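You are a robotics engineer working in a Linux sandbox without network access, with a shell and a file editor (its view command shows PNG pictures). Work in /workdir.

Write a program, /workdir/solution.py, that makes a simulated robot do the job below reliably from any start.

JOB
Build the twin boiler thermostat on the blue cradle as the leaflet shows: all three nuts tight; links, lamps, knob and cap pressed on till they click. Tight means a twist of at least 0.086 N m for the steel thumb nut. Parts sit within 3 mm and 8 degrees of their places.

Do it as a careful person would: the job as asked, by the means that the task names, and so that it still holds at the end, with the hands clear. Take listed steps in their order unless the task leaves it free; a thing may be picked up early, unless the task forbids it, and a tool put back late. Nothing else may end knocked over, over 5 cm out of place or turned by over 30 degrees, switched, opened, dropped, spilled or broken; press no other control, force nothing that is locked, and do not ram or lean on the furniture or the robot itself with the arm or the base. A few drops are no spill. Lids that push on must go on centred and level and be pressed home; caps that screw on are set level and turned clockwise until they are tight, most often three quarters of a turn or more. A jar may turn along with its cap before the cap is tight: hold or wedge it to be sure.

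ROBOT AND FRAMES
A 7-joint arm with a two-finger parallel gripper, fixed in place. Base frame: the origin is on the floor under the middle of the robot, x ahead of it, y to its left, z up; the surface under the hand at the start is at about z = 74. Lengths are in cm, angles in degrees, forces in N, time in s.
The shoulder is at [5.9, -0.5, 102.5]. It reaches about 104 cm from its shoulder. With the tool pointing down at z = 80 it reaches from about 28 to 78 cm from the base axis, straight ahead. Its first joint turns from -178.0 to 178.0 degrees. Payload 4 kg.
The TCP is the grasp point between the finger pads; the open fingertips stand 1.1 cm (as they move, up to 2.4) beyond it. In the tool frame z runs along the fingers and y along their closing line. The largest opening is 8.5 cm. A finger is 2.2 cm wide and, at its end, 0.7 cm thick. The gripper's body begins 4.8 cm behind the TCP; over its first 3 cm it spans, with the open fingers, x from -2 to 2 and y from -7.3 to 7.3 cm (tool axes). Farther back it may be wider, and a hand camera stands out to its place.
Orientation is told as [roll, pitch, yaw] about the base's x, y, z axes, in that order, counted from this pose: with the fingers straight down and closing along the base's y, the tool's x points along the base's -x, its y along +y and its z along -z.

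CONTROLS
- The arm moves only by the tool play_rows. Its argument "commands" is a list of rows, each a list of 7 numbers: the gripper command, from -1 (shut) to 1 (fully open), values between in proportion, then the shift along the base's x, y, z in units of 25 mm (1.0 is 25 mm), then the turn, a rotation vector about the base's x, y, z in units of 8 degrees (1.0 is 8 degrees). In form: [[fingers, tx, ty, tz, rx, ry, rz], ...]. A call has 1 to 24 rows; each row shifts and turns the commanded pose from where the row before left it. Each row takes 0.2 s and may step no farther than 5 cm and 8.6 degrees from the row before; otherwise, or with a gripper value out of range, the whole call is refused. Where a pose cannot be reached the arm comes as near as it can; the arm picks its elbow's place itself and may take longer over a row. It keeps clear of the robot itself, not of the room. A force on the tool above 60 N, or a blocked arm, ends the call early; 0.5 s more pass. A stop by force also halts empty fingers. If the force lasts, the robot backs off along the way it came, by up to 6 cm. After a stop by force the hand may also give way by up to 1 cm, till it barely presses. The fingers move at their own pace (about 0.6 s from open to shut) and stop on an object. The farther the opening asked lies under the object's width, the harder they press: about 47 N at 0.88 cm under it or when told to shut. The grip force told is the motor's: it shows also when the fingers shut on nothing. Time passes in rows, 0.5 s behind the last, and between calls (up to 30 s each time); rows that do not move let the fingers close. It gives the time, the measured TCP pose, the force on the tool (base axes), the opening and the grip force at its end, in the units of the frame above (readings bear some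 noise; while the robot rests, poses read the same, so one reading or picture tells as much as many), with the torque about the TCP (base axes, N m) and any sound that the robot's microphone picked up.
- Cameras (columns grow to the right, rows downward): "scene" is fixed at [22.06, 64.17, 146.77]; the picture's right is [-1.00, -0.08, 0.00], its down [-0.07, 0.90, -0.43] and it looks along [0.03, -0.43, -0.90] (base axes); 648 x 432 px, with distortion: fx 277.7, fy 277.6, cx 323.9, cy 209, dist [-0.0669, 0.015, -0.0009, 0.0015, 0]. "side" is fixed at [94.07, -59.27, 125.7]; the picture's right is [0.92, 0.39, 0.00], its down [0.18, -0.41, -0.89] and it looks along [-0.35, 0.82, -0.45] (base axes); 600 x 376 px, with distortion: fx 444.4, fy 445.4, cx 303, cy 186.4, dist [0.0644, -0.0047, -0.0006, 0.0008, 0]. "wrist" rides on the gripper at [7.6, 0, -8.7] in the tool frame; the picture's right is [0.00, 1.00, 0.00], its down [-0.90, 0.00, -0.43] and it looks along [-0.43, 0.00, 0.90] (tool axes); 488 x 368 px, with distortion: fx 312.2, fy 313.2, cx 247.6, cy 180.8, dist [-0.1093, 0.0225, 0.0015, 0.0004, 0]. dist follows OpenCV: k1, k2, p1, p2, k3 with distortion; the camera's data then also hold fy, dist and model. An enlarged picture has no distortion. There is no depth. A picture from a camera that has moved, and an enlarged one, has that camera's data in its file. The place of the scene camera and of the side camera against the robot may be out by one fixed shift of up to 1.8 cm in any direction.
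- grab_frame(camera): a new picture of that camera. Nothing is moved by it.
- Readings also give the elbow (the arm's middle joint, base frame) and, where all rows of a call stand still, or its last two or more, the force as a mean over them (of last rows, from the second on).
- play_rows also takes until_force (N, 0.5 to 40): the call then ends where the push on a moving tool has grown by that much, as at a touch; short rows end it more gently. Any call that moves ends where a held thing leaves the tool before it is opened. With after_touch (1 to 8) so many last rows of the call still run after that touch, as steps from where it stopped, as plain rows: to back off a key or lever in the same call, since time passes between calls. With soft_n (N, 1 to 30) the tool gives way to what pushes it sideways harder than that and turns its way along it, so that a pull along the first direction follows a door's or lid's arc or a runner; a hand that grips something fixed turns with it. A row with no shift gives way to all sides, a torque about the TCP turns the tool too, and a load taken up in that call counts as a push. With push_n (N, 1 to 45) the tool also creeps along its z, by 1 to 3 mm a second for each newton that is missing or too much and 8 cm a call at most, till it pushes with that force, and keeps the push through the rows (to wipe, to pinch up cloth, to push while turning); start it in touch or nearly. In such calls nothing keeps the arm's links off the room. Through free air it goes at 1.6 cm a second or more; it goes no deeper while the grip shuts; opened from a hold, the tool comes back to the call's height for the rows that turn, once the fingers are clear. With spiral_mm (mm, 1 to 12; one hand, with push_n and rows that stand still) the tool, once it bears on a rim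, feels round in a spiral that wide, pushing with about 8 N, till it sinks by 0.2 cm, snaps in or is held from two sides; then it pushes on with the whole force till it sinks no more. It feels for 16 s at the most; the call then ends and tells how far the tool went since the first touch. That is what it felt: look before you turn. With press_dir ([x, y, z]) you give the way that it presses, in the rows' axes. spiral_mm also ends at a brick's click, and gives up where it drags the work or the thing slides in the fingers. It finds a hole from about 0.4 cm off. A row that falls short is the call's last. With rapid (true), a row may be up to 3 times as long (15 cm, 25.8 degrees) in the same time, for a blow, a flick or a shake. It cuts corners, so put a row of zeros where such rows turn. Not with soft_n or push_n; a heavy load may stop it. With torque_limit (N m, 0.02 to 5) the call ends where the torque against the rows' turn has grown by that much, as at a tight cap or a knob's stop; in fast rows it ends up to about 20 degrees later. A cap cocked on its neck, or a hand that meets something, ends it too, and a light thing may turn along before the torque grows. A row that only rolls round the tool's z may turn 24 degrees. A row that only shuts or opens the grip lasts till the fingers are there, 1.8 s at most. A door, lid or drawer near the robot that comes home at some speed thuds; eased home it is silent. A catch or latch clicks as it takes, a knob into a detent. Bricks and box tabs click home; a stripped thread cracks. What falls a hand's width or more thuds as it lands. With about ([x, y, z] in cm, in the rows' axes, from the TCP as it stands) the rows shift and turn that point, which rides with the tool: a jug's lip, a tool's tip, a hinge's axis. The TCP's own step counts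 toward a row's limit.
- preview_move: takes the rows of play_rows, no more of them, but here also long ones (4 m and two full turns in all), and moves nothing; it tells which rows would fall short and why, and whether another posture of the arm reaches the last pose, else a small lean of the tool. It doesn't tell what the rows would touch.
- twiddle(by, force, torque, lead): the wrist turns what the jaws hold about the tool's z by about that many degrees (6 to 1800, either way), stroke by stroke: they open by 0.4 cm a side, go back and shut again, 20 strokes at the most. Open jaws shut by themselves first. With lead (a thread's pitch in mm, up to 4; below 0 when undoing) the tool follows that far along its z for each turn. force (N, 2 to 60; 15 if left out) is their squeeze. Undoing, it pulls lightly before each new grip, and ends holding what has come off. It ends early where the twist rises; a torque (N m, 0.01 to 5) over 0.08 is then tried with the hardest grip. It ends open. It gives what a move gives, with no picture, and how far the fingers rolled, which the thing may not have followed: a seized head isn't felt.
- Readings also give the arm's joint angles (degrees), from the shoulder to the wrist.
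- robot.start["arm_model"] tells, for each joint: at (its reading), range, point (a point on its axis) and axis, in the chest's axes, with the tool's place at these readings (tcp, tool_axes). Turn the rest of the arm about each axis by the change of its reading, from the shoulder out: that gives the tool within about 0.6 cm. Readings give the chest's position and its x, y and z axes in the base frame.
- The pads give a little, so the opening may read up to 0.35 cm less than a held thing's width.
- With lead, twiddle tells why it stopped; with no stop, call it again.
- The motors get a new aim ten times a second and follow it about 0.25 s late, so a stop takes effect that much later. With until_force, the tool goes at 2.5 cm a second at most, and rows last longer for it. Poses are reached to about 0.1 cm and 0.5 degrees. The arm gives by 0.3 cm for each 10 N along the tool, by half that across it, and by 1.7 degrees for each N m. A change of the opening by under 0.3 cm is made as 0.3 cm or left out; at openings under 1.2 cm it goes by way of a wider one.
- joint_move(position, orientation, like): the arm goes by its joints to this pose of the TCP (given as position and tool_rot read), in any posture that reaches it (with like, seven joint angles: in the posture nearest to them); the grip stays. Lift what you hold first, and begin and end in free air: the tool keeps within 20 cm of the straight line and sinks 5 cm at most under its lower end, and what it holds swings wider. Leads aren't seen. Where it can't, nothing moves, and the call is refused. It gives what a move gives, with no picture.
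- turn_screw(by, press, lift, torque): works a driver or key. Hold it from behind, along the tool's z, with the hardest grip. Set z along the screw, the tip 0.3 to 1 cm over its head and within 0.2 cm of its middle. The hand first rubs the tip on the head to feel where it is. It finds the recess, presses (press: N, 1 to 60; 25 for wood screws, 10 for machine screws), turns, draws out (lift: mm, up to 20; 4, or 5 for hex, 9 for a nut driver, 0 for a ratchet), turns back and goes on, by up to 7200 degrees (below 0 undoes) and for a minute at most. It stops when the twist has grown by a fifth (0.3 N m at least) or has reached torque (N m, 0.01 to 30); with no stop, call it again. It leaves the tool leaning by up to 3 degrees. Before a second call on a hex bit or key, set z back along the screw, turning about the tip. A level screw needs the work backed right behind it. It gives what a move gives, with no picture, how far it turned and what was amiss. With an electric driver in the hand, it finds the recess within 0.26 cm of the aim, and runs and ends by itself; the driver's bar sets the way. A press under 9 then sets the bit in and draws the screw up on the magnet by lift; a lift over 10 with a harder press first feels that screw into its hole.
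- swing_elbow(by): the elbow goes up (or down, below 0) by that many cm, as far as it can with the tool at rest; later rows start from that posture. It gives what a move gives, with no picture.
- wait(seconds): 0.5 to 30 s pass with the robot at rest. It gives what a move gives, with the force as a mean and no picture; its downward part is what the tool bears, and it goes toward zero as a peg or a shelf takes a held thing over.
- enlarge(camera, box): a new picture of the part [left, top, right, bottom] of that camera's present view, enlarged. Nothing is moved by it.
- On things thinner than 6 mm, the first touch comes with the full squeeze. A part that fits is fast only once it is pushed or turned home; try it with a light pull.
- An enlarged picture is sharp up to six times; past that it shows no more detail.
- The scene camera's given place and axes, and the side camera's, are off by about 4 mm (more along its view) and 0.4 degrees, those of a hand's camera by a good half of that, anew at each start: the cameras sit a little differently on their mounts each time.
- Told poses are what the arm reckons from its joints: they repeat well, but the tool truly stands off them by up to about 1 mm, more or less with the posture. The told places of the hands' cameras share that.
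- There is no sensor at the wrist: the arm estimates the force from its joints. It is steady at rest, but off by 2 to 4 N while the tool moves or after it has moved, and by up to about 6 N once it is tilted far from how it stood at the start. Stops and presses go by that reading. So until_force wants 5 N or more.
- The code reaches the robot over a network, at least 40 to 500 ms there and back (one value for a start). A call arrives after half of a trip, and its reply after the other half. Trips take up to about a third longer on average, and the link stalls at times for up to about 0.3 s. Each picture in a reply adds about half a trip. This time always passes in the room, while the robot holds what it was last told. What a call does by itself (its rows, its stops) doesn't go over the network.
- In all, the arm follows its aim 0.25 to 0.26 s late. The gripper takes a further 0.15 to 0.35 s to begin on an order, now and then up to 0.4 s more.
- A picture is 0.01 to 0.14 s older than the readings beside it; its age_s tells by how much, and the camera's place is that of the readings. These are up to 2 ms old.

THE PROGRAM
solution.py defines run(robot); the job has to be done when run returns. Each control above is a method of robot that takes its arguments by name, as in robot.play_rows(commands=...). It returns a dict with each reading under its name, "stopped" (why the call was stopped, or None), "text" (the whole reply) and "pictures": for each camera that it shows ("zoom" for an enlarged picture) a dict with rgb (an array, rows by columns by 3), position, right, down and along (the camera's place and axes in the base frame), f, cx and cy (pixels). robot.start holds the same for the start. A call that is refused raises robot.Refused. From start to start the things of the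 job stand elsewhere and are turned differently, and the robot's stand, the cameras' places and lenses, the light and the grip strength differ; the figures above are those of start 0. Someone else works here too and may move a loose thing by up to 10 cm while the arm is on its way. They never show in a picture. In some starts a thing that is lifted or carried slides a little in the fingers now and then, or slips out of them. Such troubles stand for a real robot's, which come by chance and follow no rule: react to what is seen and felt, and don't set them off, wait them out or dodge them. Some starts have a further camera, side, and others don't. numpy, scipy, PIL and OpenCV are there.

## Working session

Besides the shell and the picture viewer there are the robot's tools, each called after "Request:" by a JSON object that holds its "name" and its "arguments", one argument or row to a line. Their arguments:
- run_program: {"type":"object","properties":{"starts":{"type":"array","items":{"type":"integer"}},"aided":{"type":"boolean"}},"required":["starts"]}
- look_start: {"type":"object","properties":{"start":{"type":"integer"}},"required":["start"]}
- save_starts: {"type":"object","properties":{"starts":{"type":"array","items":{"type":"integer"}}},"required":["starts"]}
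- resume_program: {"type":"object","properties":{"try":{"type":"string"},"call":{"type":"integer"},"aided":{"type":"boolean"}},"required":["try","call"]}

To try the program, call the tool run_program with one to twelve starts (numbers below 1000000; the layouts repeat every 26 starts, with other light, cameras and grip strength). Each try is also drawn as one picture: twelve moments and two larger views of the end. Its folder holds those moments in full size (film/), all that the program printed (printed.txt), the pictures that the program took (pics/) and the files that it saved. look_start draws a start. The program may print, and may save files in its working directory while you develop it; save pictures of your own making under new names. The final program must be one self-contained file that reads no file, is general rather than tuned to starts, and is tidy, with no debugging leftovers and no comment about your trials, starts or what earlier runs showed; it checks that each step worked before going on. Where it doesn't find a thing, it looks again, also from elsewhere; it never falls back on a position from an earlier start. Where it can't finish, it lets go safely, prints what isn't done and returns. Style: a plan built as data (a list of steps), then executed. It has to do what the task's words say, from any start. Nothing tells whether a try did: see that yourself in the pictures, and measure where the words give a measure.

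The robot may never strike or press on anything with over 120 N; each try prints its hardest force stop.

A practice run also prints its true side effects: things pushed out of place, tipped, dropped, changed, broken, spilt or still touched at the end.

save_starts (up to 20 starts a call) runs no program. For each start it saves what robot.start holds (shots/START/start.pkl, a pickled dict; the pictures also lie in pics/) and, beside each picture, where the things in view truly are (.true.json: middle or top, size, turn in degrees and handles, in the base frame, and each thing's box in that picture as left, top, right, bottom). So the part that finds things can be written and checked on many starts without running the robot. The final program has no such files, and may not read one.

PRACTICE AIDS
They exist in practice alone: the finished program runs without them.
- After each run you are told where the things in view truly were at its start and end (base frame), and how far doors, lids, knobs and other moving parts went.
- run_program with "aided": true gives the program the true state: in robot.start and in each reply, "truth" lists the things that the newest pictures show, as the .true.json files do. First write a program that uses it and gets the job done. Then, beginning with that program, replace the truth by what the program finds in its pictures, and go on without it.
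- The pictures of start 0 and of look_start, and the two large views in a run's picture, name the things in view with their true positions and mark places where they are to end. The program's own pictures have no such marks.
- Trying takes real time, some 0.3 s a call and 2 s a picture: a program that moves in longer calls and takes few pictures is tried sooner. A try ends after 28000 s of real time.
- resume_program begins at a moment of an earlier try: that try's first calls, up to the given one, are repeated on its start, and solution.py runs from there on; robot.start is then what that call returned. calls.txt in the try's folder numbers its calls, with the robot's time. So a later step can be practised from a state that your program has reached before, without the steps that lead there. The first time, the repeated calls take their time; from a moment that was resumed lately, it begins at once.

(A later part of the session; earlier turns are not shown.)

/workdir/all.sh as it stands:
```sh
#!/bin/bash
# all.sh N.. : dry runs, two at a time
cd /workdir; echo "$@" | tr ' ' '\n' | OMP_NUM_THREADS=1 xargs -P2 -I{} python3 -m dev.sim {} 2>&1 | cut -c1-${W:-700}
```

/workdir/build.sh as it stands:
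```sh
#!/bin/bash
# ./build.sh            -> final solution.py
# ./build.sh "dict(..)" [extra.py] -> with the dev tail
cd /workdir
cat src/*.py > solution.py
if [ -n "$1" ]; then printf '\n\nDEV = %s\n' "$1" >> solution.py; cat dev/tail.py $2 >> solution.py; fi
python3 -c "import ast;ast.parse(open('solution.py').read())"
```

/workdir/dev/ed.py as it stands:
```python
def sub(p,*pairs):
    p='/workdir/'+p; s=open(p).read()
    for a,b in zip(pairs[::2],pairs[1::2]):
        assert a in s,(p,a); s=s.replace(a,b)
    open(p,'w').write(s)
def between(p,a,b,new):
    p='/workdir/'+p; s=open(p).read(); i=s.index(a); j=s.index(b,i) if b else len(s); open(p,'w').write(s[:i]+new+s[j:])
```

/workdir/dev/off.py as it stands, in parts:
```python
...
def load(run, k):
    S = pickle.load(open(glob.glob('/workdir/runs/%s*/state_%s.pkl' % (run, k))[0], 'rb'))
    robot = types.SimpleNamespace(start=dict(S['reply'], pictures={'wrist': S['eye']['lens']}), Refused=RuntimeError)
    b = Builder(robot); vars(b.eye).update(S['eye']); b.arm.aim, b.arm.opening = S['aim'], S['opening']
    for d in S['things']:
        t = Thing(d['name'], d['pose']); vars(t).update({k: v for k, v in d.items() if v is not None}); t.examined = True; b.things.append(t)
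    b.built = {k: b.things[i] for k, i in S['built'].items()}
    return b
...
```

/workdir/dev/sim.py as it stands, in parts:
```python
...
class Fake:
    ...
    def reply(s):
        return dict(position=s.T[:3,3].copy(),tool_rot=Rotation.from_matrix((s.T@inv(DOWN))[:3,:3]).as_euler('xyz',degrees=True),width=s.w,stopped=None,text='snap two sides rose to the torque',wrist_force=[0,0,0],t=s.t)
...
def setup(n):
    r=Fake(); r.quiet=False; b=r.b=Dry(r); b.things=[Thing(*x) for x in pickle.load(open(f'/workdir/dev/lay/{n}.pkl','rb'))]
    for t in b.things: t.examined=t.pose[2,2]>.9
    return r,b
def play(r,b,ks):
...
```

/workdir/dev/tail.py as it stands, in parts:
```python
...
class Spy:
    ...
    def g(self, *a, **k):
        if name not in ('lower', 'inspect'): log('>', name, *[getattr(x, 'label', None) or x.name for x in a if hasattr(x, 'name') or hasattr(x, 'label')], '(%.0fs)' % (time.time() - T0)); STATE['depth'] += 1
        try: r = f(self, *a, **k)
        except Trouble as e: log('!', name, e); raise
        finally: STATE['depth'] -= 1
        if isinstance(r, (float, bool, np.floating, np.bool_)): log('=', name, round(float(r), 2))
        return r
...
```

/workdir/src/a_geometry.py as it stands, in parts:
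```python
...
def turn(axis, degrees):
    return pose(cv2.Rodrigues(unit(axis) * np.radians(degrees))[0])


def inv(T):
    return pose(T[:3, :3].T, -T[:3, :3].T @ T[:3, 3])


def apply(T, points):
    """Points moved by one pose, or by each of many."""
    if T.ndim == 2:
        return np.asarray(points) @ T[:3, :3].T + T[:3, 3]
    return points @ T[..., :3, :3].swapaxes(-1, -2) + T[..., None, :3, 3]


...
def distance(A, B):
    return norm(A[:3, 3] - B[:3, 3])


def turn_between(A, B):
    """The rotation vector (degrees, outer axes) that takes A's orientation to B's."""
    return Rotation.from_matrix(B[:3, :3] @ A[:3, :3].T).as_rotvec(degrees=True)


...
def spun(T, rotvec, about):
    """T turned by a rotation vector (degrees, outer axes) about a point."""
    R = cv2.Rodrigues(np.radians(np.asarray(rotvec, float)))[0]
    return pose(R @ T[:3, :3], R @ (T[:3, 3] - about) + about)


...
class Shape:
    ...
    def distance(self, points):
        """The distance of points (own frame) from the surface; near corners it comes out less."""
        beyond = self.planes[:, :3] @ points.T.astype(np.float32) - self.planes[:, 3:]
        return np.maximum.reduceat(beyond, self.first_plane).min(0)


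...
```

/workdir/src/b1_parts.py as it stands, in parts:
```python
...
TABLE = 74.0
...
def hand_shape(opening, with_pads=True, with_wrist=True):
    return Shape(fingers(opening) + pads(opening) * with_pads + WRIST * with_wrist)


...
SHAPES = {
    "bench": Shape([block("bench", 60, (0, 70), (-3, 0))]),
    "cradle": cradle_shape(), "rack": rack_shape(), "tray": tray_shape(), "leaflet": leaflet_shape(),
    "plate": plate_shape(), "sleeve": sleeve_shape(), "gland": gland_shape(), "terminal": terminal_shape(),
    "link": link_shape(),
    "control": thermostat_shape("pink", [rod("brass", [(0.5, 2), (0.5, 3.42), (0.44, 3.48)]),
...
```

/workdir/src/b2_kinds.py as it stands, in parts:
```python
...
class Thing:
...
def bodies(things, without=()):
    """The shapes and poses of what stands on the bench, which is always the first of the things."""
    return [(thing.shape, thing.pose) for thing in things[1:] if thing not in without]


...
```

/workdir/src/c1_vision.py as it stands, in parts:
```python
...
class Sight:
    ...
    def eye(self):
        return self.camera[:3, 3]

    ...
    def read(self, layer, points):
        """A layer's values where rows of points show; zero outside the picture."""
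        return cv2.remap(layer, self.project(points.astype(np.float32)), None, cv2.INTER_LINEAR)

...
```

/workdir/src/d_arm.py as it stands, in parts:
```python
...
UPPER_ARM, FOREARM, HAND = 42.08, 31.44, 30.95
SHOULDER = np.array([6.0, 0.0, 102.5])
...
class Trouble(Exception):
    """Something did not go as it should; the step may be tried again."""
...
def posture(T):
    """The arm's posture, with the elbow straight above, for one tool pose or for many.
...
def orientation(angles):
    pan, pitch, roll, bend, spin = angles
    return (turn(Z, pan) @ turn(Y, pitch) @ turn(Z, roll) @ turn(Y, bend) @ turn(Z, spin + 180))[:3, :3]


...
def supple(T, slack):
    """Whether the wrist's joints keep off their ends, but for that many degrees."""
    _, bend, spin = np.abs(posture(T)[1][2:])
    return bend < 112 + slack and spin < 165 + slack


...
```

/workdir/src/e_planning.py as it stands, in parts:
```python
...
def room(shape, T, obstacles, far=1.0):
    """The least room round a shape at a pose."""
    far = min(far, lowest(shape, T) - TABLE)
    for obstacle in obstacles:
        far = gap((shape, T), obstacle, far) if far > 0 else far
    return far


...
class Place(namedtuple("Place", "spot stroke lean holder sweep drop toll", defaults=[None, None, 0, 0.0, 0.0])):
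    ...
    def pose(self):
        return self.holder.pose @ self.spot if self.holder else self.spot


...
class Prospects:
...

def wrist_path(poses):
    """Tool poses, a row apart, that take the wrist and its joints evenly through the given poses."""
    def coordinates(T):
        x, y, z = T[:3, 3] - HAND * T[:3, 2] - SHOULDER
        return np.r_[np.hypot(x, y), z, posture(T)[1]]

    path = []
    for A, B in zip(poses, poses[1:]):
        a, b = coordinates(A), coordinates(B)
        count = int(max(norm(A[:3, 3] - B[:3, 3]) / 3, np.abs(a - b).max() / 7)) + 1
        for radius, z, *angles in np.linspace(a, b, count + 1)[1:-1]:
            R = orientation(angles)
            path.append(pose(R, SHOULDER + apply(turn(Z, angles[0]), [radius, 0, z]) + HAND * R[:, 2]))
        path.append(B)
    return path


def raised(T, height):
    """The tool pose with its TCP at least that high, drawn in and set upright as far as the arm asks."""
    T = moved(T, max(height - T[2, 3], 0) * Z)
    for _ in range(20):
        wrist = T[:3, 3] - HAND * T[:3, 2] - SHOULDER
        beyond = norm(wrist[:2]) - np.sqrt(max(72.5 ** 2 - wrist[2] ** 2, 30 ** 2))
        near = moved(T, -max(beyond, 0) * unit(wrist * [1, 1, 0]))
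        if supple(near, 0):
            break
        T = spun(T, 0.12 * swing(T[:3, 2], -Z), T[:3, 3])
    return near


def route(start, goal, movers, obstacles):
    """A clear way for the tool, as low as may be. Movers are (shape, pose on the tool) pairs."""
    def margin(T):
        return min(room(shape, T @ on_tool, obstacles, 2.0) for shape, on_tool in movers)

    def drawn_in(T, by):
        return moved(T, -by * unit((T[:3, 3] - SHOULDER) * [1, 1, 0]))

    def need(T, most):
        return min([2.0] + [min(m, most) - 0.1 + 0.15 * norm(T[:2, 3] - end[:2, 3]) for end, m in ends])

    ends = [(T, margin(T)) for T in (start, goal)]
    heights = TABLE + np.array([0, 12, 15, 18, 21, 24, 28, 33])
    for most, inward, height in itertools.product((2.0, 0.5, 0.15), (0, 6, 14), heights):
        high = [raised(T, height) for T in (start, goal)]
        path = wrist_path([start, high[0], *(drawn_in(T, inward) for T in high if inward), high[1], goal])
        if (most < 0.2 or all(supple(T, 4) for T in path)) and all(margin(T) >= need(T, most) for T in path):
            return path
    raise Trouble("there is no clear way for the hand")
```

View /workdir/v.png

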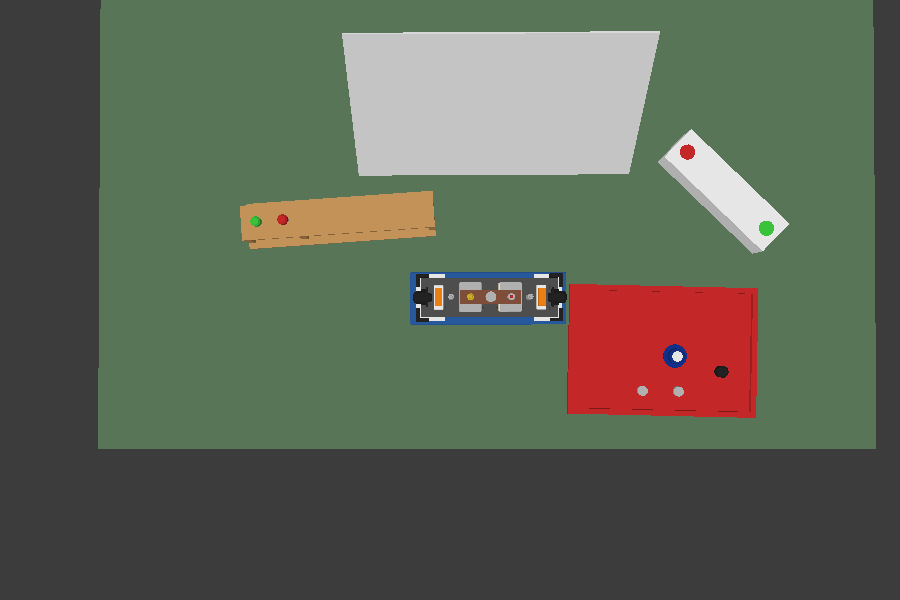

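```bash
cd /workdir; cat > dev/tmp.py <<'E'
from dev.sim import *
import dev.lib as L, traceback
def restore(f):
    r,b=setup(21); th,bu,T=pickle.load(open(f,'rb')); b.things=[Thing(n,P) for n,P,_ in th]
    for t,x in zip(b.things,th): t.built_in=x[2]; t.examined=True
    b.built={k:b.things[i] for k,i in bu.items()}; r.T=T; b.arm.reply=r.reply(); b.arm.aim=T; return r,b
r,b=restore('/tmp/s21.pkl')
_r=L.route
def route(s,g,m,o):
    try: return _r(s,g,m,o)
    except Trouble:
        print('FAIL',s[:3,3],posture(s),g[:3,3],posture(g)); pickle.dump((s,g,[x[1] for x in m],b.arm.opening,[(t.name,t.pose) for t in b.things]),open('/tmp/rt.pkl','wb')); traceback.print_stack(limit=5); raise
L.route=route
print(play(r,b,[13]))
E
time python3 -m dev.tmp 2>&1 | head -40
```

```text
  File "/workdir/src/h_handling.py", line 168, in carry
    place, T = self.bring(seat)
  File "/workdir/src/h_handling.py", line 116, in bring
    self.measure_holder(place.holder, aside if thing.shape.radius > 8 else [hover])
  File "/workdir/dev/sim.py", line 30, in measure_holder
    def measure_holder(s,h,L): [s.travel(T) for T in L]
  File "/workdir/src/g_senses.py", line 41, in travel
    stopped = arm.follow(route(arm.aim, goal, movers, self.others()))
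  File "/workdir/dev/tmp.py", line 12, in route
    print('FAIL',s[:3,3],posture(s),g[:3,3],posture(g)); pickle.dump((s,g,[x[1] for x in m],b.arm.opening,[(t.name,t.pose) for t in b.things]),open('/tmp/rt.pkl','wb')); traceback.print_stack(limit=5); raise
  File "/workdir/src/h_handling.py", line 168, in carry
    place, T = self.bring(seat)
  File "/workdir/src/h_handling.py", line 116, in bring
    self.measure_holder(place.holder, aside if thing.shape.radius > 8 else [hover])
  File "/workdir/dev/sim.py", line 30, in measure_holder
    def measure_holder(s,h,L): [s.travel(T) for T in L]
  File "/workdir/src/g_senses.py", line 41, in travel
    stopped = arm.follow(route(arm.aim, goal, movers, self.others()))
  File "/workdir/dev/tmp.py", line 12, in route
    print('FAIL',s[:3,3],posture(s),g[:3,3],posture(g)); pickle.dump((s,g,[x[1] for x in m],b.arm.opening,[(t.name,t.pose) for t in b.things]),open('/tmp/rt.pkl','wb')); traceback.print_stack(limit=5); raise
  File "/workdir/src/i_builder.py", line 100, in do
    self.carry(self.hold.thing, None)
  File "/workdir/src/h_handling.py", line 168, in carry
    place, T = self.bring(seat)
  File "/workdir/src/h_handling.py", line 117, in bring
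    self.travel(hover)
  File "/workdir/src/g_senses.py", line 41, in travel
    stopped = arm.follow(route(arm.aim, goal, movers, self.others()))
  File "/workdir/dev/tmp.py", line 12, in route
    print('FAIL',s[:3,3],posture(s),g[:3,3],posture(g)); pickle.dump((s,g,[x[1] for x in m],b.arm.opening,[(t.name,t.pose) for t in b.things]),open('/tmp/rt.pkl','wb')); traceback.print_stack(limit=5); raise
FAIL [92.41 -5.91 80.8 ] (np.float64(70.60258472730192), array([-14.86, 108.66,  45.58,  48.08, 106.85])) [47.91 31.23 95.92] (np.float64(55.78681558299773), array([ 60.5 , 122.45, -44.33,  77.26, -56.5 ]))
FAIL [92.41 -5.91 80.8 ] (np.float64(70.60258472730192), array([-14.86, 108.66,  45.58,  48.08, 106.85])) [47.91 31.23 95.92] (np.float64(55.78681558299773), array([ 60.5 , 122.45, -44.33,  77.26, -56.5 ]))
FAIL [92.41 -5.91 80.8 ] (np.float64(70.60258472730192), array([-14.86, 108.66,  45.58,  48.08, 106.85])) [46.93 73.92 80.8 ] (np.float64(66.70455503368711), array([  70.76,  118.87,  -52.01,   35.86, -102.58]))
['hood: DRAG hood [96. 17. 77.] [  3. -19.   0.] r-57 t50 2s take(w5.8 t45) TROUBLE there is no clear way for the hand', 'FAILED']
real	0m5.752s
user	0m8.494s
sys	0m0.058s
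```

```bash
cd /workdir; cat > dev/tmp2.py <<'E'
from dev.lib import *
s,g,m,op,th=pickle.load(open('/tmp/rt.pkl','rb')); things=[Thing(*x) for x in th]
obs=bodies([t for t in things if t.name!='hood']); movers=[(hand_shape(5.8),np.eye(4)),(SHAPES['hood'],m[1])]
print(inv(m[1]))
def margin(T): return min(room(shape, T @ on_tool, obs, 2.0) for shape, on_tool in movers)
for h in (12,21,33):
    high=[raised(T,TABLE+h) for T in (s,g)]
    path=wrist_path([s,*high,g]); print(h,[T[:3,3] for T in high])
    print(np.array([margin(T) for T in path]).round(1)); print([int(supple(T,4)) for T in path])
E
python3 -m dev.tmp2
```

```text
[[-0.71  0.    0.71 -8.16]
 [ 0.    1.    0.    0.  ]
 [-0.71  0.   -0.71  5.3 ]
 [ 0.    0.    0.    1.  ]]
12 [array([92.41, -5.91, 86.  ]), array([46.93, 73.92, 86.  ])]
[  2.    2.    2.    2.    1.   -1.   -2.9  -4.7  -6.4  -8.   -9.5 -10.7 -11.7 -12.5 -13.  -13.2 -13.2 -13.1 -13.2 -13.  -12.5 -11.8 -10.9  -9.7  -8.4  -6.9  -5.2  -3.5
  -1.7  -0.1   1.6   2.    2.    2.    2.    1.5]
[1, 1, 1, 1, 1, 1, 1, 1, 1, 1, 1, 1, 1, 1, 1, 1, 1, 1, 1, 1, 1, 1, 1, 1, 1, 1, 1, 1, 1, 1, 1, 1, 1, 1, 1, 1]
21 [array([92.41, -5.91, 95.  ]), array([46.93, 73.92, 95.  ])]
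[ 2.   2.   2.   2.   2.   2.   2.   2.   2.   2.   2.   2.   0.5 -1.4 -0.5 -0.9 -1.9 -2.6 -3.2 -3.5 -3.6 -3.5 -3.5 -3.5 -3.3 -2.9 -2.3 -1.4 -0.4 -0.1 -0.1 -0.1 -0.8
 -1.9 -2.6 -1.1  0.7  2.   2.   2.   2.   2.   2.   2.   1.5]
[1, 1, 1, 1, 1, 1, 1, 1, 1, 1, 1, 1, 1, 1, 1, 1, 1, 1, 1, 1, 1, 1, 1, 1, 1, 1, 1, 1, 1, 1, 1, 1, 1, 1, 1, 1, 1, 1, 1, 1, 1, 1, 1, 1, 1]
33 [array([ 89.44,  -5.12, 107.  ]), array([ 46.93,  73.92, 107.  ])]
[ 2.   2.   2.   2.   2.   2.   2.   2.   2.   2.   2.   2.   2.   2.   2.   2.   2.   2.   2.   2.   2.   2.   2.   2.   2.   2.   2.   2.   2.   2.   2.   1.3  0.6
 -0.1 -0.1 -0.1 -0.1 -0.1 -0.1 -0.1 -1.2 -2.4 -2.3  0.7  2.   2.   2.   2.   2.   2.   2.   2.   2.   2.   2.   1.5]
[1, 1, 1, 1, 1, 1, 1, 1, 1, 1, 1, 1, 1, 1, 1, 1, 1, 1, 1, 1, 1, 1, 1, 1, 1, 1, 1, 1, 1, 1, 1, 1, 1, 1, 1, 1, 1, 1, 1, 1, 1, 1, 1, 1, 1, 1, 1, 1, 1, 1, 1, 1, 1, 1, 1, 1]
```

```bash
cd /workdir; cat dev/ed.py; python3 - <<'E'
exec(open('dev/ed.py').read())
between('src/e_planning.py','def wrist_path(poses):','def raised(','''def wrist_path(poses, by_joints):
    """Tool poses, a row apart, that take the wrist through the given poses, its joints or the tool turning evenly."""
    def coordinates(T):
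        x, y, z = T[:3, 3] - HAND * T[:3, 2] - SHOULDER
        return np.r_[np.hypot(x, y), z, posture(T)[1]]

    path = []
    for A, B in zip(poses, poses[1:]):
        a, b = coordinates(A), coordinates(B)
        count = int(max(distance(A, B) / 3, np.abs(a - b).max() / 7)) + 1
        for share in np.arange(1, count) / count:
            radius, z, *angles = a + share * (b - a)
            R = orientation(angles) if by_joints else spun(A, share * turn_between(A, B), SHOULDER)[:3, :3]
            path.append(pose(R, SHOULDER + apply(turn(Z, angles[0]), [radius, 0, z]) + HAND * R[:, 2]))
        path.append(B)
    return path


''')
sub('src/e_planning.py','''    for most, inward, height in itertools.product((2.0, 0.5, 0.15), (0, 6, 14), heights):
        high = [raised(T, height) for T in (start, goal)]
        path = wrist_path([start, high[0], *(drawn_in(T, inward) for T in high if inward), high[1], goal])
        if (most < 0.2 or all(supple(T, 4) for T in path)) and all(margin(T) >= need(T, most) for T in path):
            return path
''','''    for most, inward, height, by_joints in itertools.product((2.0, 0.5, 0.15), (0, 6, 14), heights, (True, False)):
        high = [raised(T, height) for T in (start, goal)]
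        path = wrist_path([start, high[0], *(drawn_in(T, inward) for T in high if inward), high[1], goal], by_joints)
        if (np.abs(np.diff(posture(np.array(path))[1], axis=0)).max() < 20
                and (most < 0.2 or all(supple(T, 4) for T in path)) and all(margin(T) >= need(T, most) for T in path)):
            return path
''')
E
sed -n '/^def wrist_path/,/^def raised/p' src/e_planning.py | tail -8; time ./all.sh 21 0 1 2 3 5 6 8 9 12 13 14 17 22 23
```

```text
def sub(p,*pairs):
    p='/workdir/'+p; s=open(p).read()
    for a,b in zip(pairs[::2],pairs[1::2]):
        assert a in s,(p,a); s=s.replace(a,b)
    open(p,'w').write(s)
def between(p,a,b,new):
    p='/workdir/'+p; s=open(p).read(); i=s.index(a); j=s.index(b,i) if b else len(s); open(p,'w').write(s[:i]+new+s[j:])
            radius, z, *angles = a + share * (b - a)
            R = orientation(angles) if by_joints else spun(A, share * turn_between(A, B), SHOULDER)[:3, :3]
            path.append(pose(R, SHOULDER + apply(turn(Z, angles[0]), [radius, 0, z]) + HAND * R[:, 2]))
        path.append(B)
    return path


def raised(T, height):
== 21 23s hood: DRAG hood [96. 17. 77.] [  3. -19.   0.] r-57 t50 2s take(w5.8 t45) TROUBLE there is no clear way for the hand | FAILED
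== 1 23s 
== 0 51s back plate: MOVE sleeve(w1.7 t0) take(w5.8 t0) | left terminal block: take(w1.4 t0) take(w3.6 t0) | control thermostat: take(w4.2 t0) take(w4.2 t60) | hood: DRAG hood [96. 17. 77.] [-14.  -5.   0.] r23 t40 3s take(w5.8 t15)
== 3 34s back plate: MOVE sleeve(w1.7 t0) take(w5.8 t0) | control thermostat: take(w3.4 t29) take(w4.2 t0)
== 2 53s control thermostat: take(w0.6 t33) take(w4.2 t0)
== 6 34s control thermostat: take(w4.2 t0) take(w4.2 t45)
== 5 71s left sleeve: DRAG sleeve [35. 70. 75.] [5. 2. 0.] r0 t20 2s take(w1.2 t18) take(w1.2 t27) take(w1.7 t0) | control thermostat: take(w3.4 t16) take(w0.6 t63) | safety limiter: take(w4.2 t45) take(w4.2 t45) | clamp bar: DRAG bar [33. 82. 74.] [ 1. -5.  0.] r0 t30 1s DRAG bar [34. 77. 74.] [18. -6.  0.] r0 t30 1s take(w2.0 t45)
== 8 41s left gland: MOVE control(w3.4 t5) take(w3.0 t15) | safety limiter: take(w1.0 t29) take(w4.2 t15) | hood: DRAG hood [76. 39. 77.] [-4.  3.  0.] r15 t20 2s take(w5.8 t30)
== 9 38s back plate: MOVE control(w3.4 t1) take(w5.8 t0) | left sleeve: take(w1.2 t18) take(w1.2 t27) take(w1.7 t0) | safety limiter: take(w1.0 t23) take(w4.2 t0)
== 12 34s safety limiter: take(w1.0 t32) take(w4.2 t0) | hood: DRAG hood [97. 27. 77.] [-14.  -5.   0.] r45 t50 3s take(w5.8 t15)
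== 13 44s safety limiter: take(w3.4 t29) take(w4.2 t0)
== 14 52s back plate: MOVE control(w4.2 t0) take(w5.8 t0) | left sleeve: DRAG sleeve [38. 53. 75.] [-5. -2.  0.] r0 t0 13s take(w1.2 t42) take(w1.7 t0) [21s] | control thermostat: take(w4.2 t0) take(w4.2 t60)
== 17 40s back plate: MOVE control(w3.4 t14) take(w5.8 t0) | safety limiter: take(w1.0 t33) take(w4.2 t0) | clamp bar: DRAG bar [36. 71. 74.] [-1. -8.  0.] r-0 t20 4s take(w2.0 t0) | hood: DRAG hood [81. 28. 77.] [-8.  0.  0.] r0 t20 4s take(w5.8 t15)
== 22 33s safety limiter: take(w1.0 t15) take(w4.2 t60)
== 23 45s left gland: MOVE limiter(w3.4 t1) take(w3.0 t0) | control thermostat: take(w0.6 t33) take(w4.2 t0) | hood: DRAG hood [85. 23. 77.] [-8.  3.  0.] r-24 t30 3s take(w5.8 t15)
real	5m25.462s
user	9m59.523s
sys	0m14.489s
```

```bash
cd /workdir; cat > dev/tmp2.py <<'E'
from dev.lib import *
s,g,m,op,th=pickle.load(open('/tmp/rt.pkl','rb')); things=[Thing(*x) for x in th]
obs=bodies([t for t in things if t.name!='hood']); movers=[(hand_shape(5.8),np.eye(4)),(SHAPES['hood'],m[1])]
def margin(T): return min(room(shape, T @ on_tool, obs, 2.0) for shape, on_tool in movers)
print(s[:3,3],g[:3,3],s[:3,2],g[:3,2])
for h in (21,):
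    high=[raised(T,TABLE+h) for T in (s,g)]
    path=wrist_path([s,*high,g],False); print(h,[T[:3,3] for T in high])
    for T in path[::2]: print(T[:3,3],round(margin(T),1),posture(T)[0].round(),posture(T)[1].round())
E
python3 -m dev.tmp 2>&1 | grep FAIL; python3 -m dev.tmp2
```

```text
    print('FAIL',s[:3,3],posture(s),g[:3,3],posture(g)); pickle.dump((s,g,[x[1] for x in m],b.arm.opening,[(t.name,t.pose) for t in b.things]),open('/tmp/rt.pkl','wb')); traceback.print_stack(limit=5); raise
    print('FAIL',s[:3,3],posture(s),g[:3,3],posture(g)); pickle.dump((s,g,[x[1] for x in m],b.arm.opening,[(t.name,t.pose) for t in b.things]),open('/tmp/rt.pkl','wb')); traceback.print_stack(limit=5); raise
    print('FAIL',s[:3,3],posture(s),g[:3,3],posture(g)); pickle.dump((s,g,[x[1] for x in m],b.arm.opening,[(t.name,t.pose) for t in b.things]),open('/tmp/rt.pkl','wb')); traceback.print_stack(limit=5); raise
FAIL [92.41 -5.91 80.8 ] (np.float64(70.6025847273019), array([-14.86, 108.66,  45.58,  48.08, 106.85])) [47.91 31.23 95.92] (np.float64(55.78681558299774), array([ 60.5 , 122.45, -44.33,  77.26, -56.5 ]))
FAIL [92.41 -5.91 80.8 ] (np.float64(70.6025847273019), array([-14.86, 108.66,  45.58,  48.08, 106.85])) [47.91 31.23 95.92] (np.float64(55.78681558299774), array([ 60.5 , 122.45, -44.33,  77.26, -56.5 ]))
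FAIL [92.41 -5.91 80.8 ] (np.float64(70.6025847273019), array([-14.86, 108.66,  45.58,  48.08, 106.85])) [46.93 73.92 80.8 ] (np.float64(66.7045550336871), array([  70.76,  118.87,  -52.01,   35.86, -102.58]))
['hood: DRAG hood [96. 17. 77.] [  3. -19.   0.] r-57 t50 2s take(w5.8 t45) TROUBLE there is no clear way for the hand', 'FAILED']
[92.41 -5.91 80.8 ] [46.93 73.92 80.8 ] [ 0.59  0.39 -0.71] [ 0.61  0.35 -0.71]
21 [array([92.41, -5.91, 95.  ]), array([46.93, 73.92, 95.  ])]
[92.41 -5.91 83.64] 2.0 71.0 [-15. 106.  44.  50. 109.]
[92.41 -5.91 89.32] 2.0 71.0 [-15. 100.  41.  54. 114.]
[92.41 -5.91 95.  ] 2.0 72.0 [-15.  92.  38.  61. 121.]
[93.54 -0.05 95.  ] 2.0 72.0 [-10.  93.  36.  57. 125.]
[94.15  5.85 95.  ] 2.0 72.0 [ -5.  94.  33.  53. 129.]
[94.24 11.76 95.  ] 2.0 71.0 [ -0.  94.  31.  50. 134.]
[93.83 17.64 95.  ] 2.0 71.0 [  5.  95.  27.  47. 140.]
[92.92 23.44 95.  ] 2.0 71.0 [ 10.  96.  24.  44. 146.]
[91.51 29.11 95.  ] 0.8 71.0 [ 14.  97.  19.  41. 152.]
[89.62 34.62 95.  ] -1.7 71.0 [ 19.  97.  14.  39. 160.]
[87.27 39.93 95.  ] -0.1 70.0 [ 24.  98.   9.  38. 167.]
[84.48 45.   95.  ] -0.1 70.0 [ 29.  99.   3.  36. 175.]
[81.27 49.79 95.  ] -0.1 70.0 [  34.   99.   -3.   36. -176.]
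[77.67 54.27 95.  ] -0.1 70.0 [  39.  100.   -9.   36. -167.]
[73.7 58.4 95. ] -0.1 69.0 [  44.  100.  -15.   36. -159.]
[69.41 62.17 95.  ] -0.1 69.0 [  49.  101.  -21.   37. -150.]
[64.82 65.54 95.  ] -2.7 69.0 [  54.  101.  -26.   39. -143.]
[59.96 68.49 95.  ] 1.3 69.0 [  59.  102.  -31.   41. -135.]
[54.88 71.01 95.  ] 2.0 69.0 [  63.  103.  -34.   43. -129.]
[49.62 73.07 95.  ] 2.0 68.0 [  68.  103.  -38.   46. -122.]
[46.93 73.92 92.16] 2.0 68.0 [  71.  107.  -42.   44. -116.]
[46.93 73.92 86.48] 2.0 67.0 [  71.  113.  -47.   39. -109.]
[46.93 73.92 80.8 ] 1.5 67.0 [  71.  119.  -52.   36. -103.]
```

```bash
cd /workdir; python3 - <<'E'
exec(open('dev/ed.py').read())
between('src/e_planning.py','def wrist_path(poses, by_joints):','def raised(','''def wrist_path(poses):
    """Tool poses, a row apart, that take the wrist and its joints evenly through the given poses."""
    def coordinates(T):
        x, y, z = T[:3, 3] - HAND * T[:3, 2] - SHOULDER
        return np.r_[np.hypot(x, y), z, posture(T)[1]]

    path = []
    for A, B in zip(poses, poses[1:]):
        a, b = coordinates(A), coordinates(B)
        count = int(max(distance(A, B) / 3, np.abs(a - b).max() / 7)) + 1
        for radius, z, *angles in np.linspace(a, b, count + 1)[1:-1]:
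            R = orientation(angles)
            path.append(pose(R, SHOULDER + apply(turn(Z, angles[0]), [radius, 0, z]) + HAND * R[:, 2]))
        path.append(B)
    return path


''')
between('src/e_planning.py','    heights = TABLE + np.array([0, 12','    raise Trouble("there is no clear','''    heights = TABLE + np.array([0, 12, 15, 18, 21, 24, 28, 33, 40, 48])
    for most, inward, height in itertools.product((2.0, 0.5, 0.15), (0, 6, 14), heights):
        high = [raised(T, height) for T in (start, goal)]
        path = wrist_path([start, high[0], *(drawn_in(T, inward) for T in high if inward), high[1], goal])
        if (most < 0.2 or all(supple(T, 4) for T in path)) and all(margin(T) >= need(T, most) for T in path):
            return path
''')
E
python3 -m dev.tmp 2>&1 | tail -3
```

```text
['hood: DRAG hood [96. 17. 77.] [  3. -19.   0.] r-57 t50 2s take(w5.8 t45)']
```

```bash
cd /workdir; ./build.sh "dict(keep=1)"; df -h . | tail -1; du -sh runs
```

```text
/dev/vda        252G  3.0G   79G   4% /
1.5G	runs
```

Request:
{"name": "run_program", "arguments": {
  "starts": [0,5,12,21]
}}

```text
start 0: the program ran to its end; ended at 1605 s after 813 calls; force stops 0; side effects: none; picture: runs/025_start0/film.png
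truly, at the start (base frame, cm): back plate middle [29.0, 36.9, 77.7], turned 128.0 degrees; brass immersion sleeve middle [59.4, 25.0, 77.8], turned -51.0 degrees; brass immersion sleeve middle [33.6, 43.7, 77.0], turned -80.0 degrees; control thermostat middle [47.4, 21.1, 75.7], turned -171.0 degrees; safety limiter middle [67.5, 4.8, 76.1], turned 144.0 degrees; clamp bar middle [49.1, 62.2, 74.4], turned 39.0 degrees; terminal block middle [71.3, 8.1, 75.7], turned -44.0 degrees; cable gland middle [79.0, 0.7, 75.4], turned -44.0 degrees; terminal block middle [74.9, 4.6, 75.7], turned -44.0 degrees; cable gland middle [83.0, -3.1, 75.4], turned -44.0 degrees; housing hood middle [96.3, 16.9, 76.8], turned -55.0 degrees; link plug middle [67.3, 2.8, 75.1], turned -36.0 degrees; link plug middle [70.4, -0.1, 75.1], turned -44.0 degrees; steel thumb nut middle [64.6, -1.0, 74.9], turned -44.0 degrees; steel thumb nut middle [68.6, -4.8, 74.9], turned -44.0 degrees; steel thumb nut middle [72.6, -8.6, 74.9], turned -44.0 degrees
truly, at the end (base frame, cm): back plate middle [59.4, 24.1, 83.9], turned 135.0 degrees; brass immersion sleeve middle [57.3, 26.1, 79.0], turned 24.0 degrees; brass immersion sleeve middle [61.5, 22.1, 79.0], turned -45.0 degrees; control thermostat middle [57.4, 26.2, 82.6], turned 134.0 degrees; safety limiter middle [61.5, 22.1, 82.5], turned 134.0 degrees; clamp bar middle [59.4, 24.2, 85.1], turned -43.0 degrees; terminal block middle [54.0, 29.4, 82.5], turned 135.0 degrees; cable gland middle [52.3, 31.1, 82.2], turned 135.0 degrees; terminal block middle [64.6, 18.8, 82.5], turned 135.0 degrees; cable gland middle [66.4, 17.1, 82.2], turned -45.0 degrees; housing hood middle [59.4, 24.2, 84.0], turned -45.0 degrees; link plug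 middle [54.0, 29.4, 83.8], turned 133.0 degrees; link plug middle [64.6, 18.8, 83.8], turned 134.0 degrees; steel thumb nut middle [59.4, 24.1, 86.0], turned -79.0 degrees; steel thumb nut middle [55.4, 28.1, 87.3], turned -52.0 degrees; steel thumb nut middle [63.4, 20.1, 87.3], turned -54.0 degrees
hood: the plate does not show where it should
knob: the knob does not sit in its place
knob: the knob is not to be seen
knob: the knob is not to be seen
knob: the knob is not to be seen
knob: the knob is not to be seen
knob: the knob is not to be seen
knob: the knob is not to be seen
knob: the knob is not to be seen
Not done: knob, reset cap
real 2673 s, calls 813

start 5: the program ran to its end; ended at 1447 s after 617 calls; force stops 0; side effects: none; picture: runs/025_start5/film.png
truly, at the start (base frame, cm): back plate middle [17.1, 59.4, 77.7], turned -44.0 degrees; brass immersion sleeve middle [23.6, 63.4, 77.0], turned -90.0 degrees; control thermostat middle [36.6, 43.3, 76.1], turned -85.0 degrees; safety limiter middle [49.2, 79.0, 75.7], turned -86.0 degrees; clamp bar middle [32.7, 81.8, 74.4], turned -174.0 degrees; terminal block middle [62.9, 24.0, 75.7], turned -36.0 degrees; cable gland middle [71.6, 17.6, 75.4], turned -36.0 degrees; terminal block middle [67.0, 21.0, 75.7], turned -36.0 degrees; cable gland middle [76.0, 14.4, 75.4], turned -36.0 degrees; housing hood middle [56.1, 49.4, 76.8], turned 118.0 degrees; link plug middle [59.1, 18.8, 75.1], turned -36.0 degrees; link plug middle [63.1, 15.8, 75.1], turned -36.0 degrees; steel thumb nut middle [57.5, 14.1, 74.9], turned -36.0 degrees; steel thumb nut middle [61.9, 10.8, 74.9], turned -36.0 degrees; steel thumb nut middle [66.4, 7.6, 74.9], turned -36.0 degrees; setting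 knob middle [69.2, 12.2, 75.3], turned -36.0 degrees
truly, at the end (base frame, cm): back plate middle [48.9, 41.7, 83.9], turned -45.0 degrees; brass immersion sleeve middle [50.9, 39.8, 79.0], turned -38.0 degrees; control thermostat middle [46.9, 43.9, 82.6], turned -45.0 degrees; safety limiter middle [51.0, 39.8, 82.5], turned 134.0 degrees; clamp bar middle [48.9, 41.8, 85.1], turned 134.0 degrees; terminal block middle [43.5, 47.1, 82.5], turned 135.0 degrees; cable gland middle [41.9, 48.8, 82.2], turned 135.0 degrees; terminal block middle [54.2, 36.5, 82.5], turned 135.0 degrees; cable gland middle [55.9, 34.8, 82.2], turned -45.0 degrees; housing hood middle [48.9, 41.8, 84.0], turned -45.0 degrees; link plug middle [43.5, 47.1, 83.8], turned -45.0 degrees; link plug middle [54.2, 36.5, 83.8], turned -45.0 degrees; steel thumb nut middle [48.9, 41.7, 86.0], turned -142.0 degrees; steel thumb nut middle [44.8, 45.8, 87.3], turned -100.0 degrees; steel thumb nut middle [52.9, 37.7, 87.3], turned 64.0 degrees; setting knob middle [46.9, 43.9, 87.9], turned -45.0 degrees
real 2351 s, calls 617

start 12: the program ran to its end; ended at 854 s after 401 calls; force stops 0; side effects: none; picture: runs/025_start12/film.png
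truly, at the start (base frame, cm): back plate middle [20.4, 56.6, 77.7], turned -47.0 degrees; brass immersion sleeve middle [59.1, 50.6, 77.0], turned -20.0 degrees; brass immersion sleeve middle [49.2, 44.9, 77.0], turned 143.0 degrees; control thermostat middle [38.2, 30.2, 75.7], turned 6.0 degrees; safety limiter middle [64.1, 40.0, 76.1], turned 68.0 degrees; clamp bar middle [37.1, 44.5, 74.4], turned 70.0 degrees; terminal block middle [69.8, 13.7, 75.7], turned -47.0 degrees; cable gland middle [77.1, 5.9, 75.4], turned -47.0 degrees; terminal block middle [73.2, 10.0, 75.7], turned -47.0 degrees; cable gland middle [80.8, 1.8, 75.4], turned -47.0 degrees; housing hood middle [97.3, 27.1, 76.8], turned -57.0 degrees; link plug middle [65.0, 9.3, 75.1], turned -47.0 degrees; link plug middle [68.4, 5.6, 75.1], turned -47.0 degrees; steel thumb nut middle [62.6, 5.0, 74.9], turned -47.0 degrees; steel thumb nut middle [66.3, 1.0, 74.9], turned -47.0 degrees; steel thumb nut middle [70.1, -3.1, 74.9], turned -47.0 degrees
truly, at the end (base frame, cm): back plate middle [59.4, 31.2, 83.9], turned -45.0 degrees; brass immersion sleeve middle [61.4, 29.1, 79.0], turned 135.0 degrees; brass immersion sleeve middle [57.3, 33.2, 79.0], turned -169.0 degrees; control thermostat middle [57.4, 33.2, 82.6], turned 135.0 degrees; safety limiter middle [51.3, 53.9, 80.6], turned -131.0 degrees; clamp bar middle [37.1, 44.5, 74.4], turned 70.0 degrees; terminal block middle [54.2, 36.5, 82.5], turned -45.0 degrees; cable gland middle [52.4, 38.2, 82.2], turned 135.0 degrees; terminal block middle [64.8, 25.9, 82.5], turned -45.0 degrees; cable gland middle [66.5, 24.2, 82.2], turned -45.0 degrees; housing hood middle [97.3, 27.1, 76.8], turned -57.0 degrees; link plug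 middle [54.2, 36.5, 83.8], turned -45.0 degrees; link plug middle [64.8, 25.9, 83.8], turned -45.0 degrees; steel thumb nut middle [62.6, 5.0, 74.9], turned -47.0 degrees; steel thumb nut middle [66.3, 1.0, 74.9], turned -47.0 degrees; steel thumb nut middle [70.1, -3.1, 74.9], turned -47.0 degrees
right sleeve: the sleeve stops 0.3 cm above its place
right sleeve: the sleeve stops 0.2 cm above its place
right sleeve: the sleeve slipped out of the fingers
right sleeve: the sleeve slipped out of the fingers
safety limiter: the rack does not show where it should
safety limiter: the rack does not show where it should
safety limiter: the rack does not show where it should
safety limiter: the rack does not show where it should
safety limiter: the rack does not show where it should
safety limiter: the rack does not show where it should
safety limiter: the rack does not show where it should
safety limiter: the rack does not show where it should
Not done: safety limiter, clamp bar, middle nut, hood, left nut, right nut, green lamp, red lamp, knob, reset cap
the rack does not show where it should
real 1168 s, calls 401

start 21: the program ran to its end; ended at 1613 s after 710 calls; force stops 0; side effects: none; picture: runs/025_start21/film.png
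truly, at the start (base frame, cm): back plate middle [34.6, 35.1, 77.7], turned -57.0 degrees; brass immersion sleeve middle [70.1, 31.4, 77.0], turned -75.0 degrees; brass immersion sleeve middle [18.5, 64.1, 77.0], turned 57.0 degrees; control thermostat middle [46.4, 29.5, 75.7], turned -98.0 degrees; safety limiter middle [51.7, 76.5, 75.7], turned 179.0 degrees; clamp bar middle [33.4, 53.9, 74.4], turned 153.0 degrees; terminal block middle [69.3, 17.1, 75.7], turned -46.0 degrees; cable gland middle [76.7, 9.4, 75.4], turned -46.0 degrees; terminal block middle [72.8, 13.5, 75.7], turned -46.0 degrees; cable gland middle [80.5, 5.4, 75.4], turned -46.0 degrees; housing hood middle [96.0, 17.3, 76.8], turned 91.0 degrees; link plug middle [64.6, 12.6, 75.1], turned -46.0 degrees; link plug middle [68.1, 9.0, 75.1], turned -46.0 degrees; steel thumb nut middle [62.3, 8.3, 74.9], turned -46.0 degrees; steel thumb nut middle [66.1, 4.3, 74.9], turned -46.0 degrees; steel thumb nut middle [69.9, 0.3, 74.9], turned -46.0 degrees
truly, at the end (base frame, cm): back plate middle [59.4, 31.2, 83.9], turned -45.0 degrees; brass immersion sleeve middle [57.4, 33.3, 79.0], turned -165.0 degrees; brass immersion sleeve middle [61.5, 29.2, 79.0], turned 135.0 degrees; control thermostat middle [57.4, 33.3, 82.6], turned 135.0 degrees; safety limiter middle [61.5, 29.2, 82.5], turned 135.0 degrees; clamp bar middle [59.4, 31.3, 85.1], turned 135.0 degrees; terminal block middle [54.1, 36.5, 82.5], turned -45.0 degrees; cable gland middle [52.4, 38.2, 82.2], turned 135.0 degrees; terminal block middle [64.7, 25.9, 82.5], turned 135.0 degrees; cable gland middle [66.4, 24.2, 82.2], turned -45.0 degrees; housing hood middle [59.4, 31.3, 84.0], turned -45.0 degrees; link plug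 middle [54.1, 36.5, 83.8], turned -45.0 degrees; link plug middle [64.7, 25.9, 83.8], turned -44.0 degrees; steel thumb nut middle [59.4, 31.2, 86.0], turned -143.0 degrees; steel thumb nut middle [55.4, 35.2, 87.3], turned -54.0 degrees; steel thumb nut middle [63.4, 27.1, 87.3], turned -53.0 degrees
right link: the link does not go home
right link: the link does not go home
middle nut: the nut does not get tight
right nut: the nut does not get tight
green lamp: no way is found to take the green lamp
real 2520 s, calls 710
```

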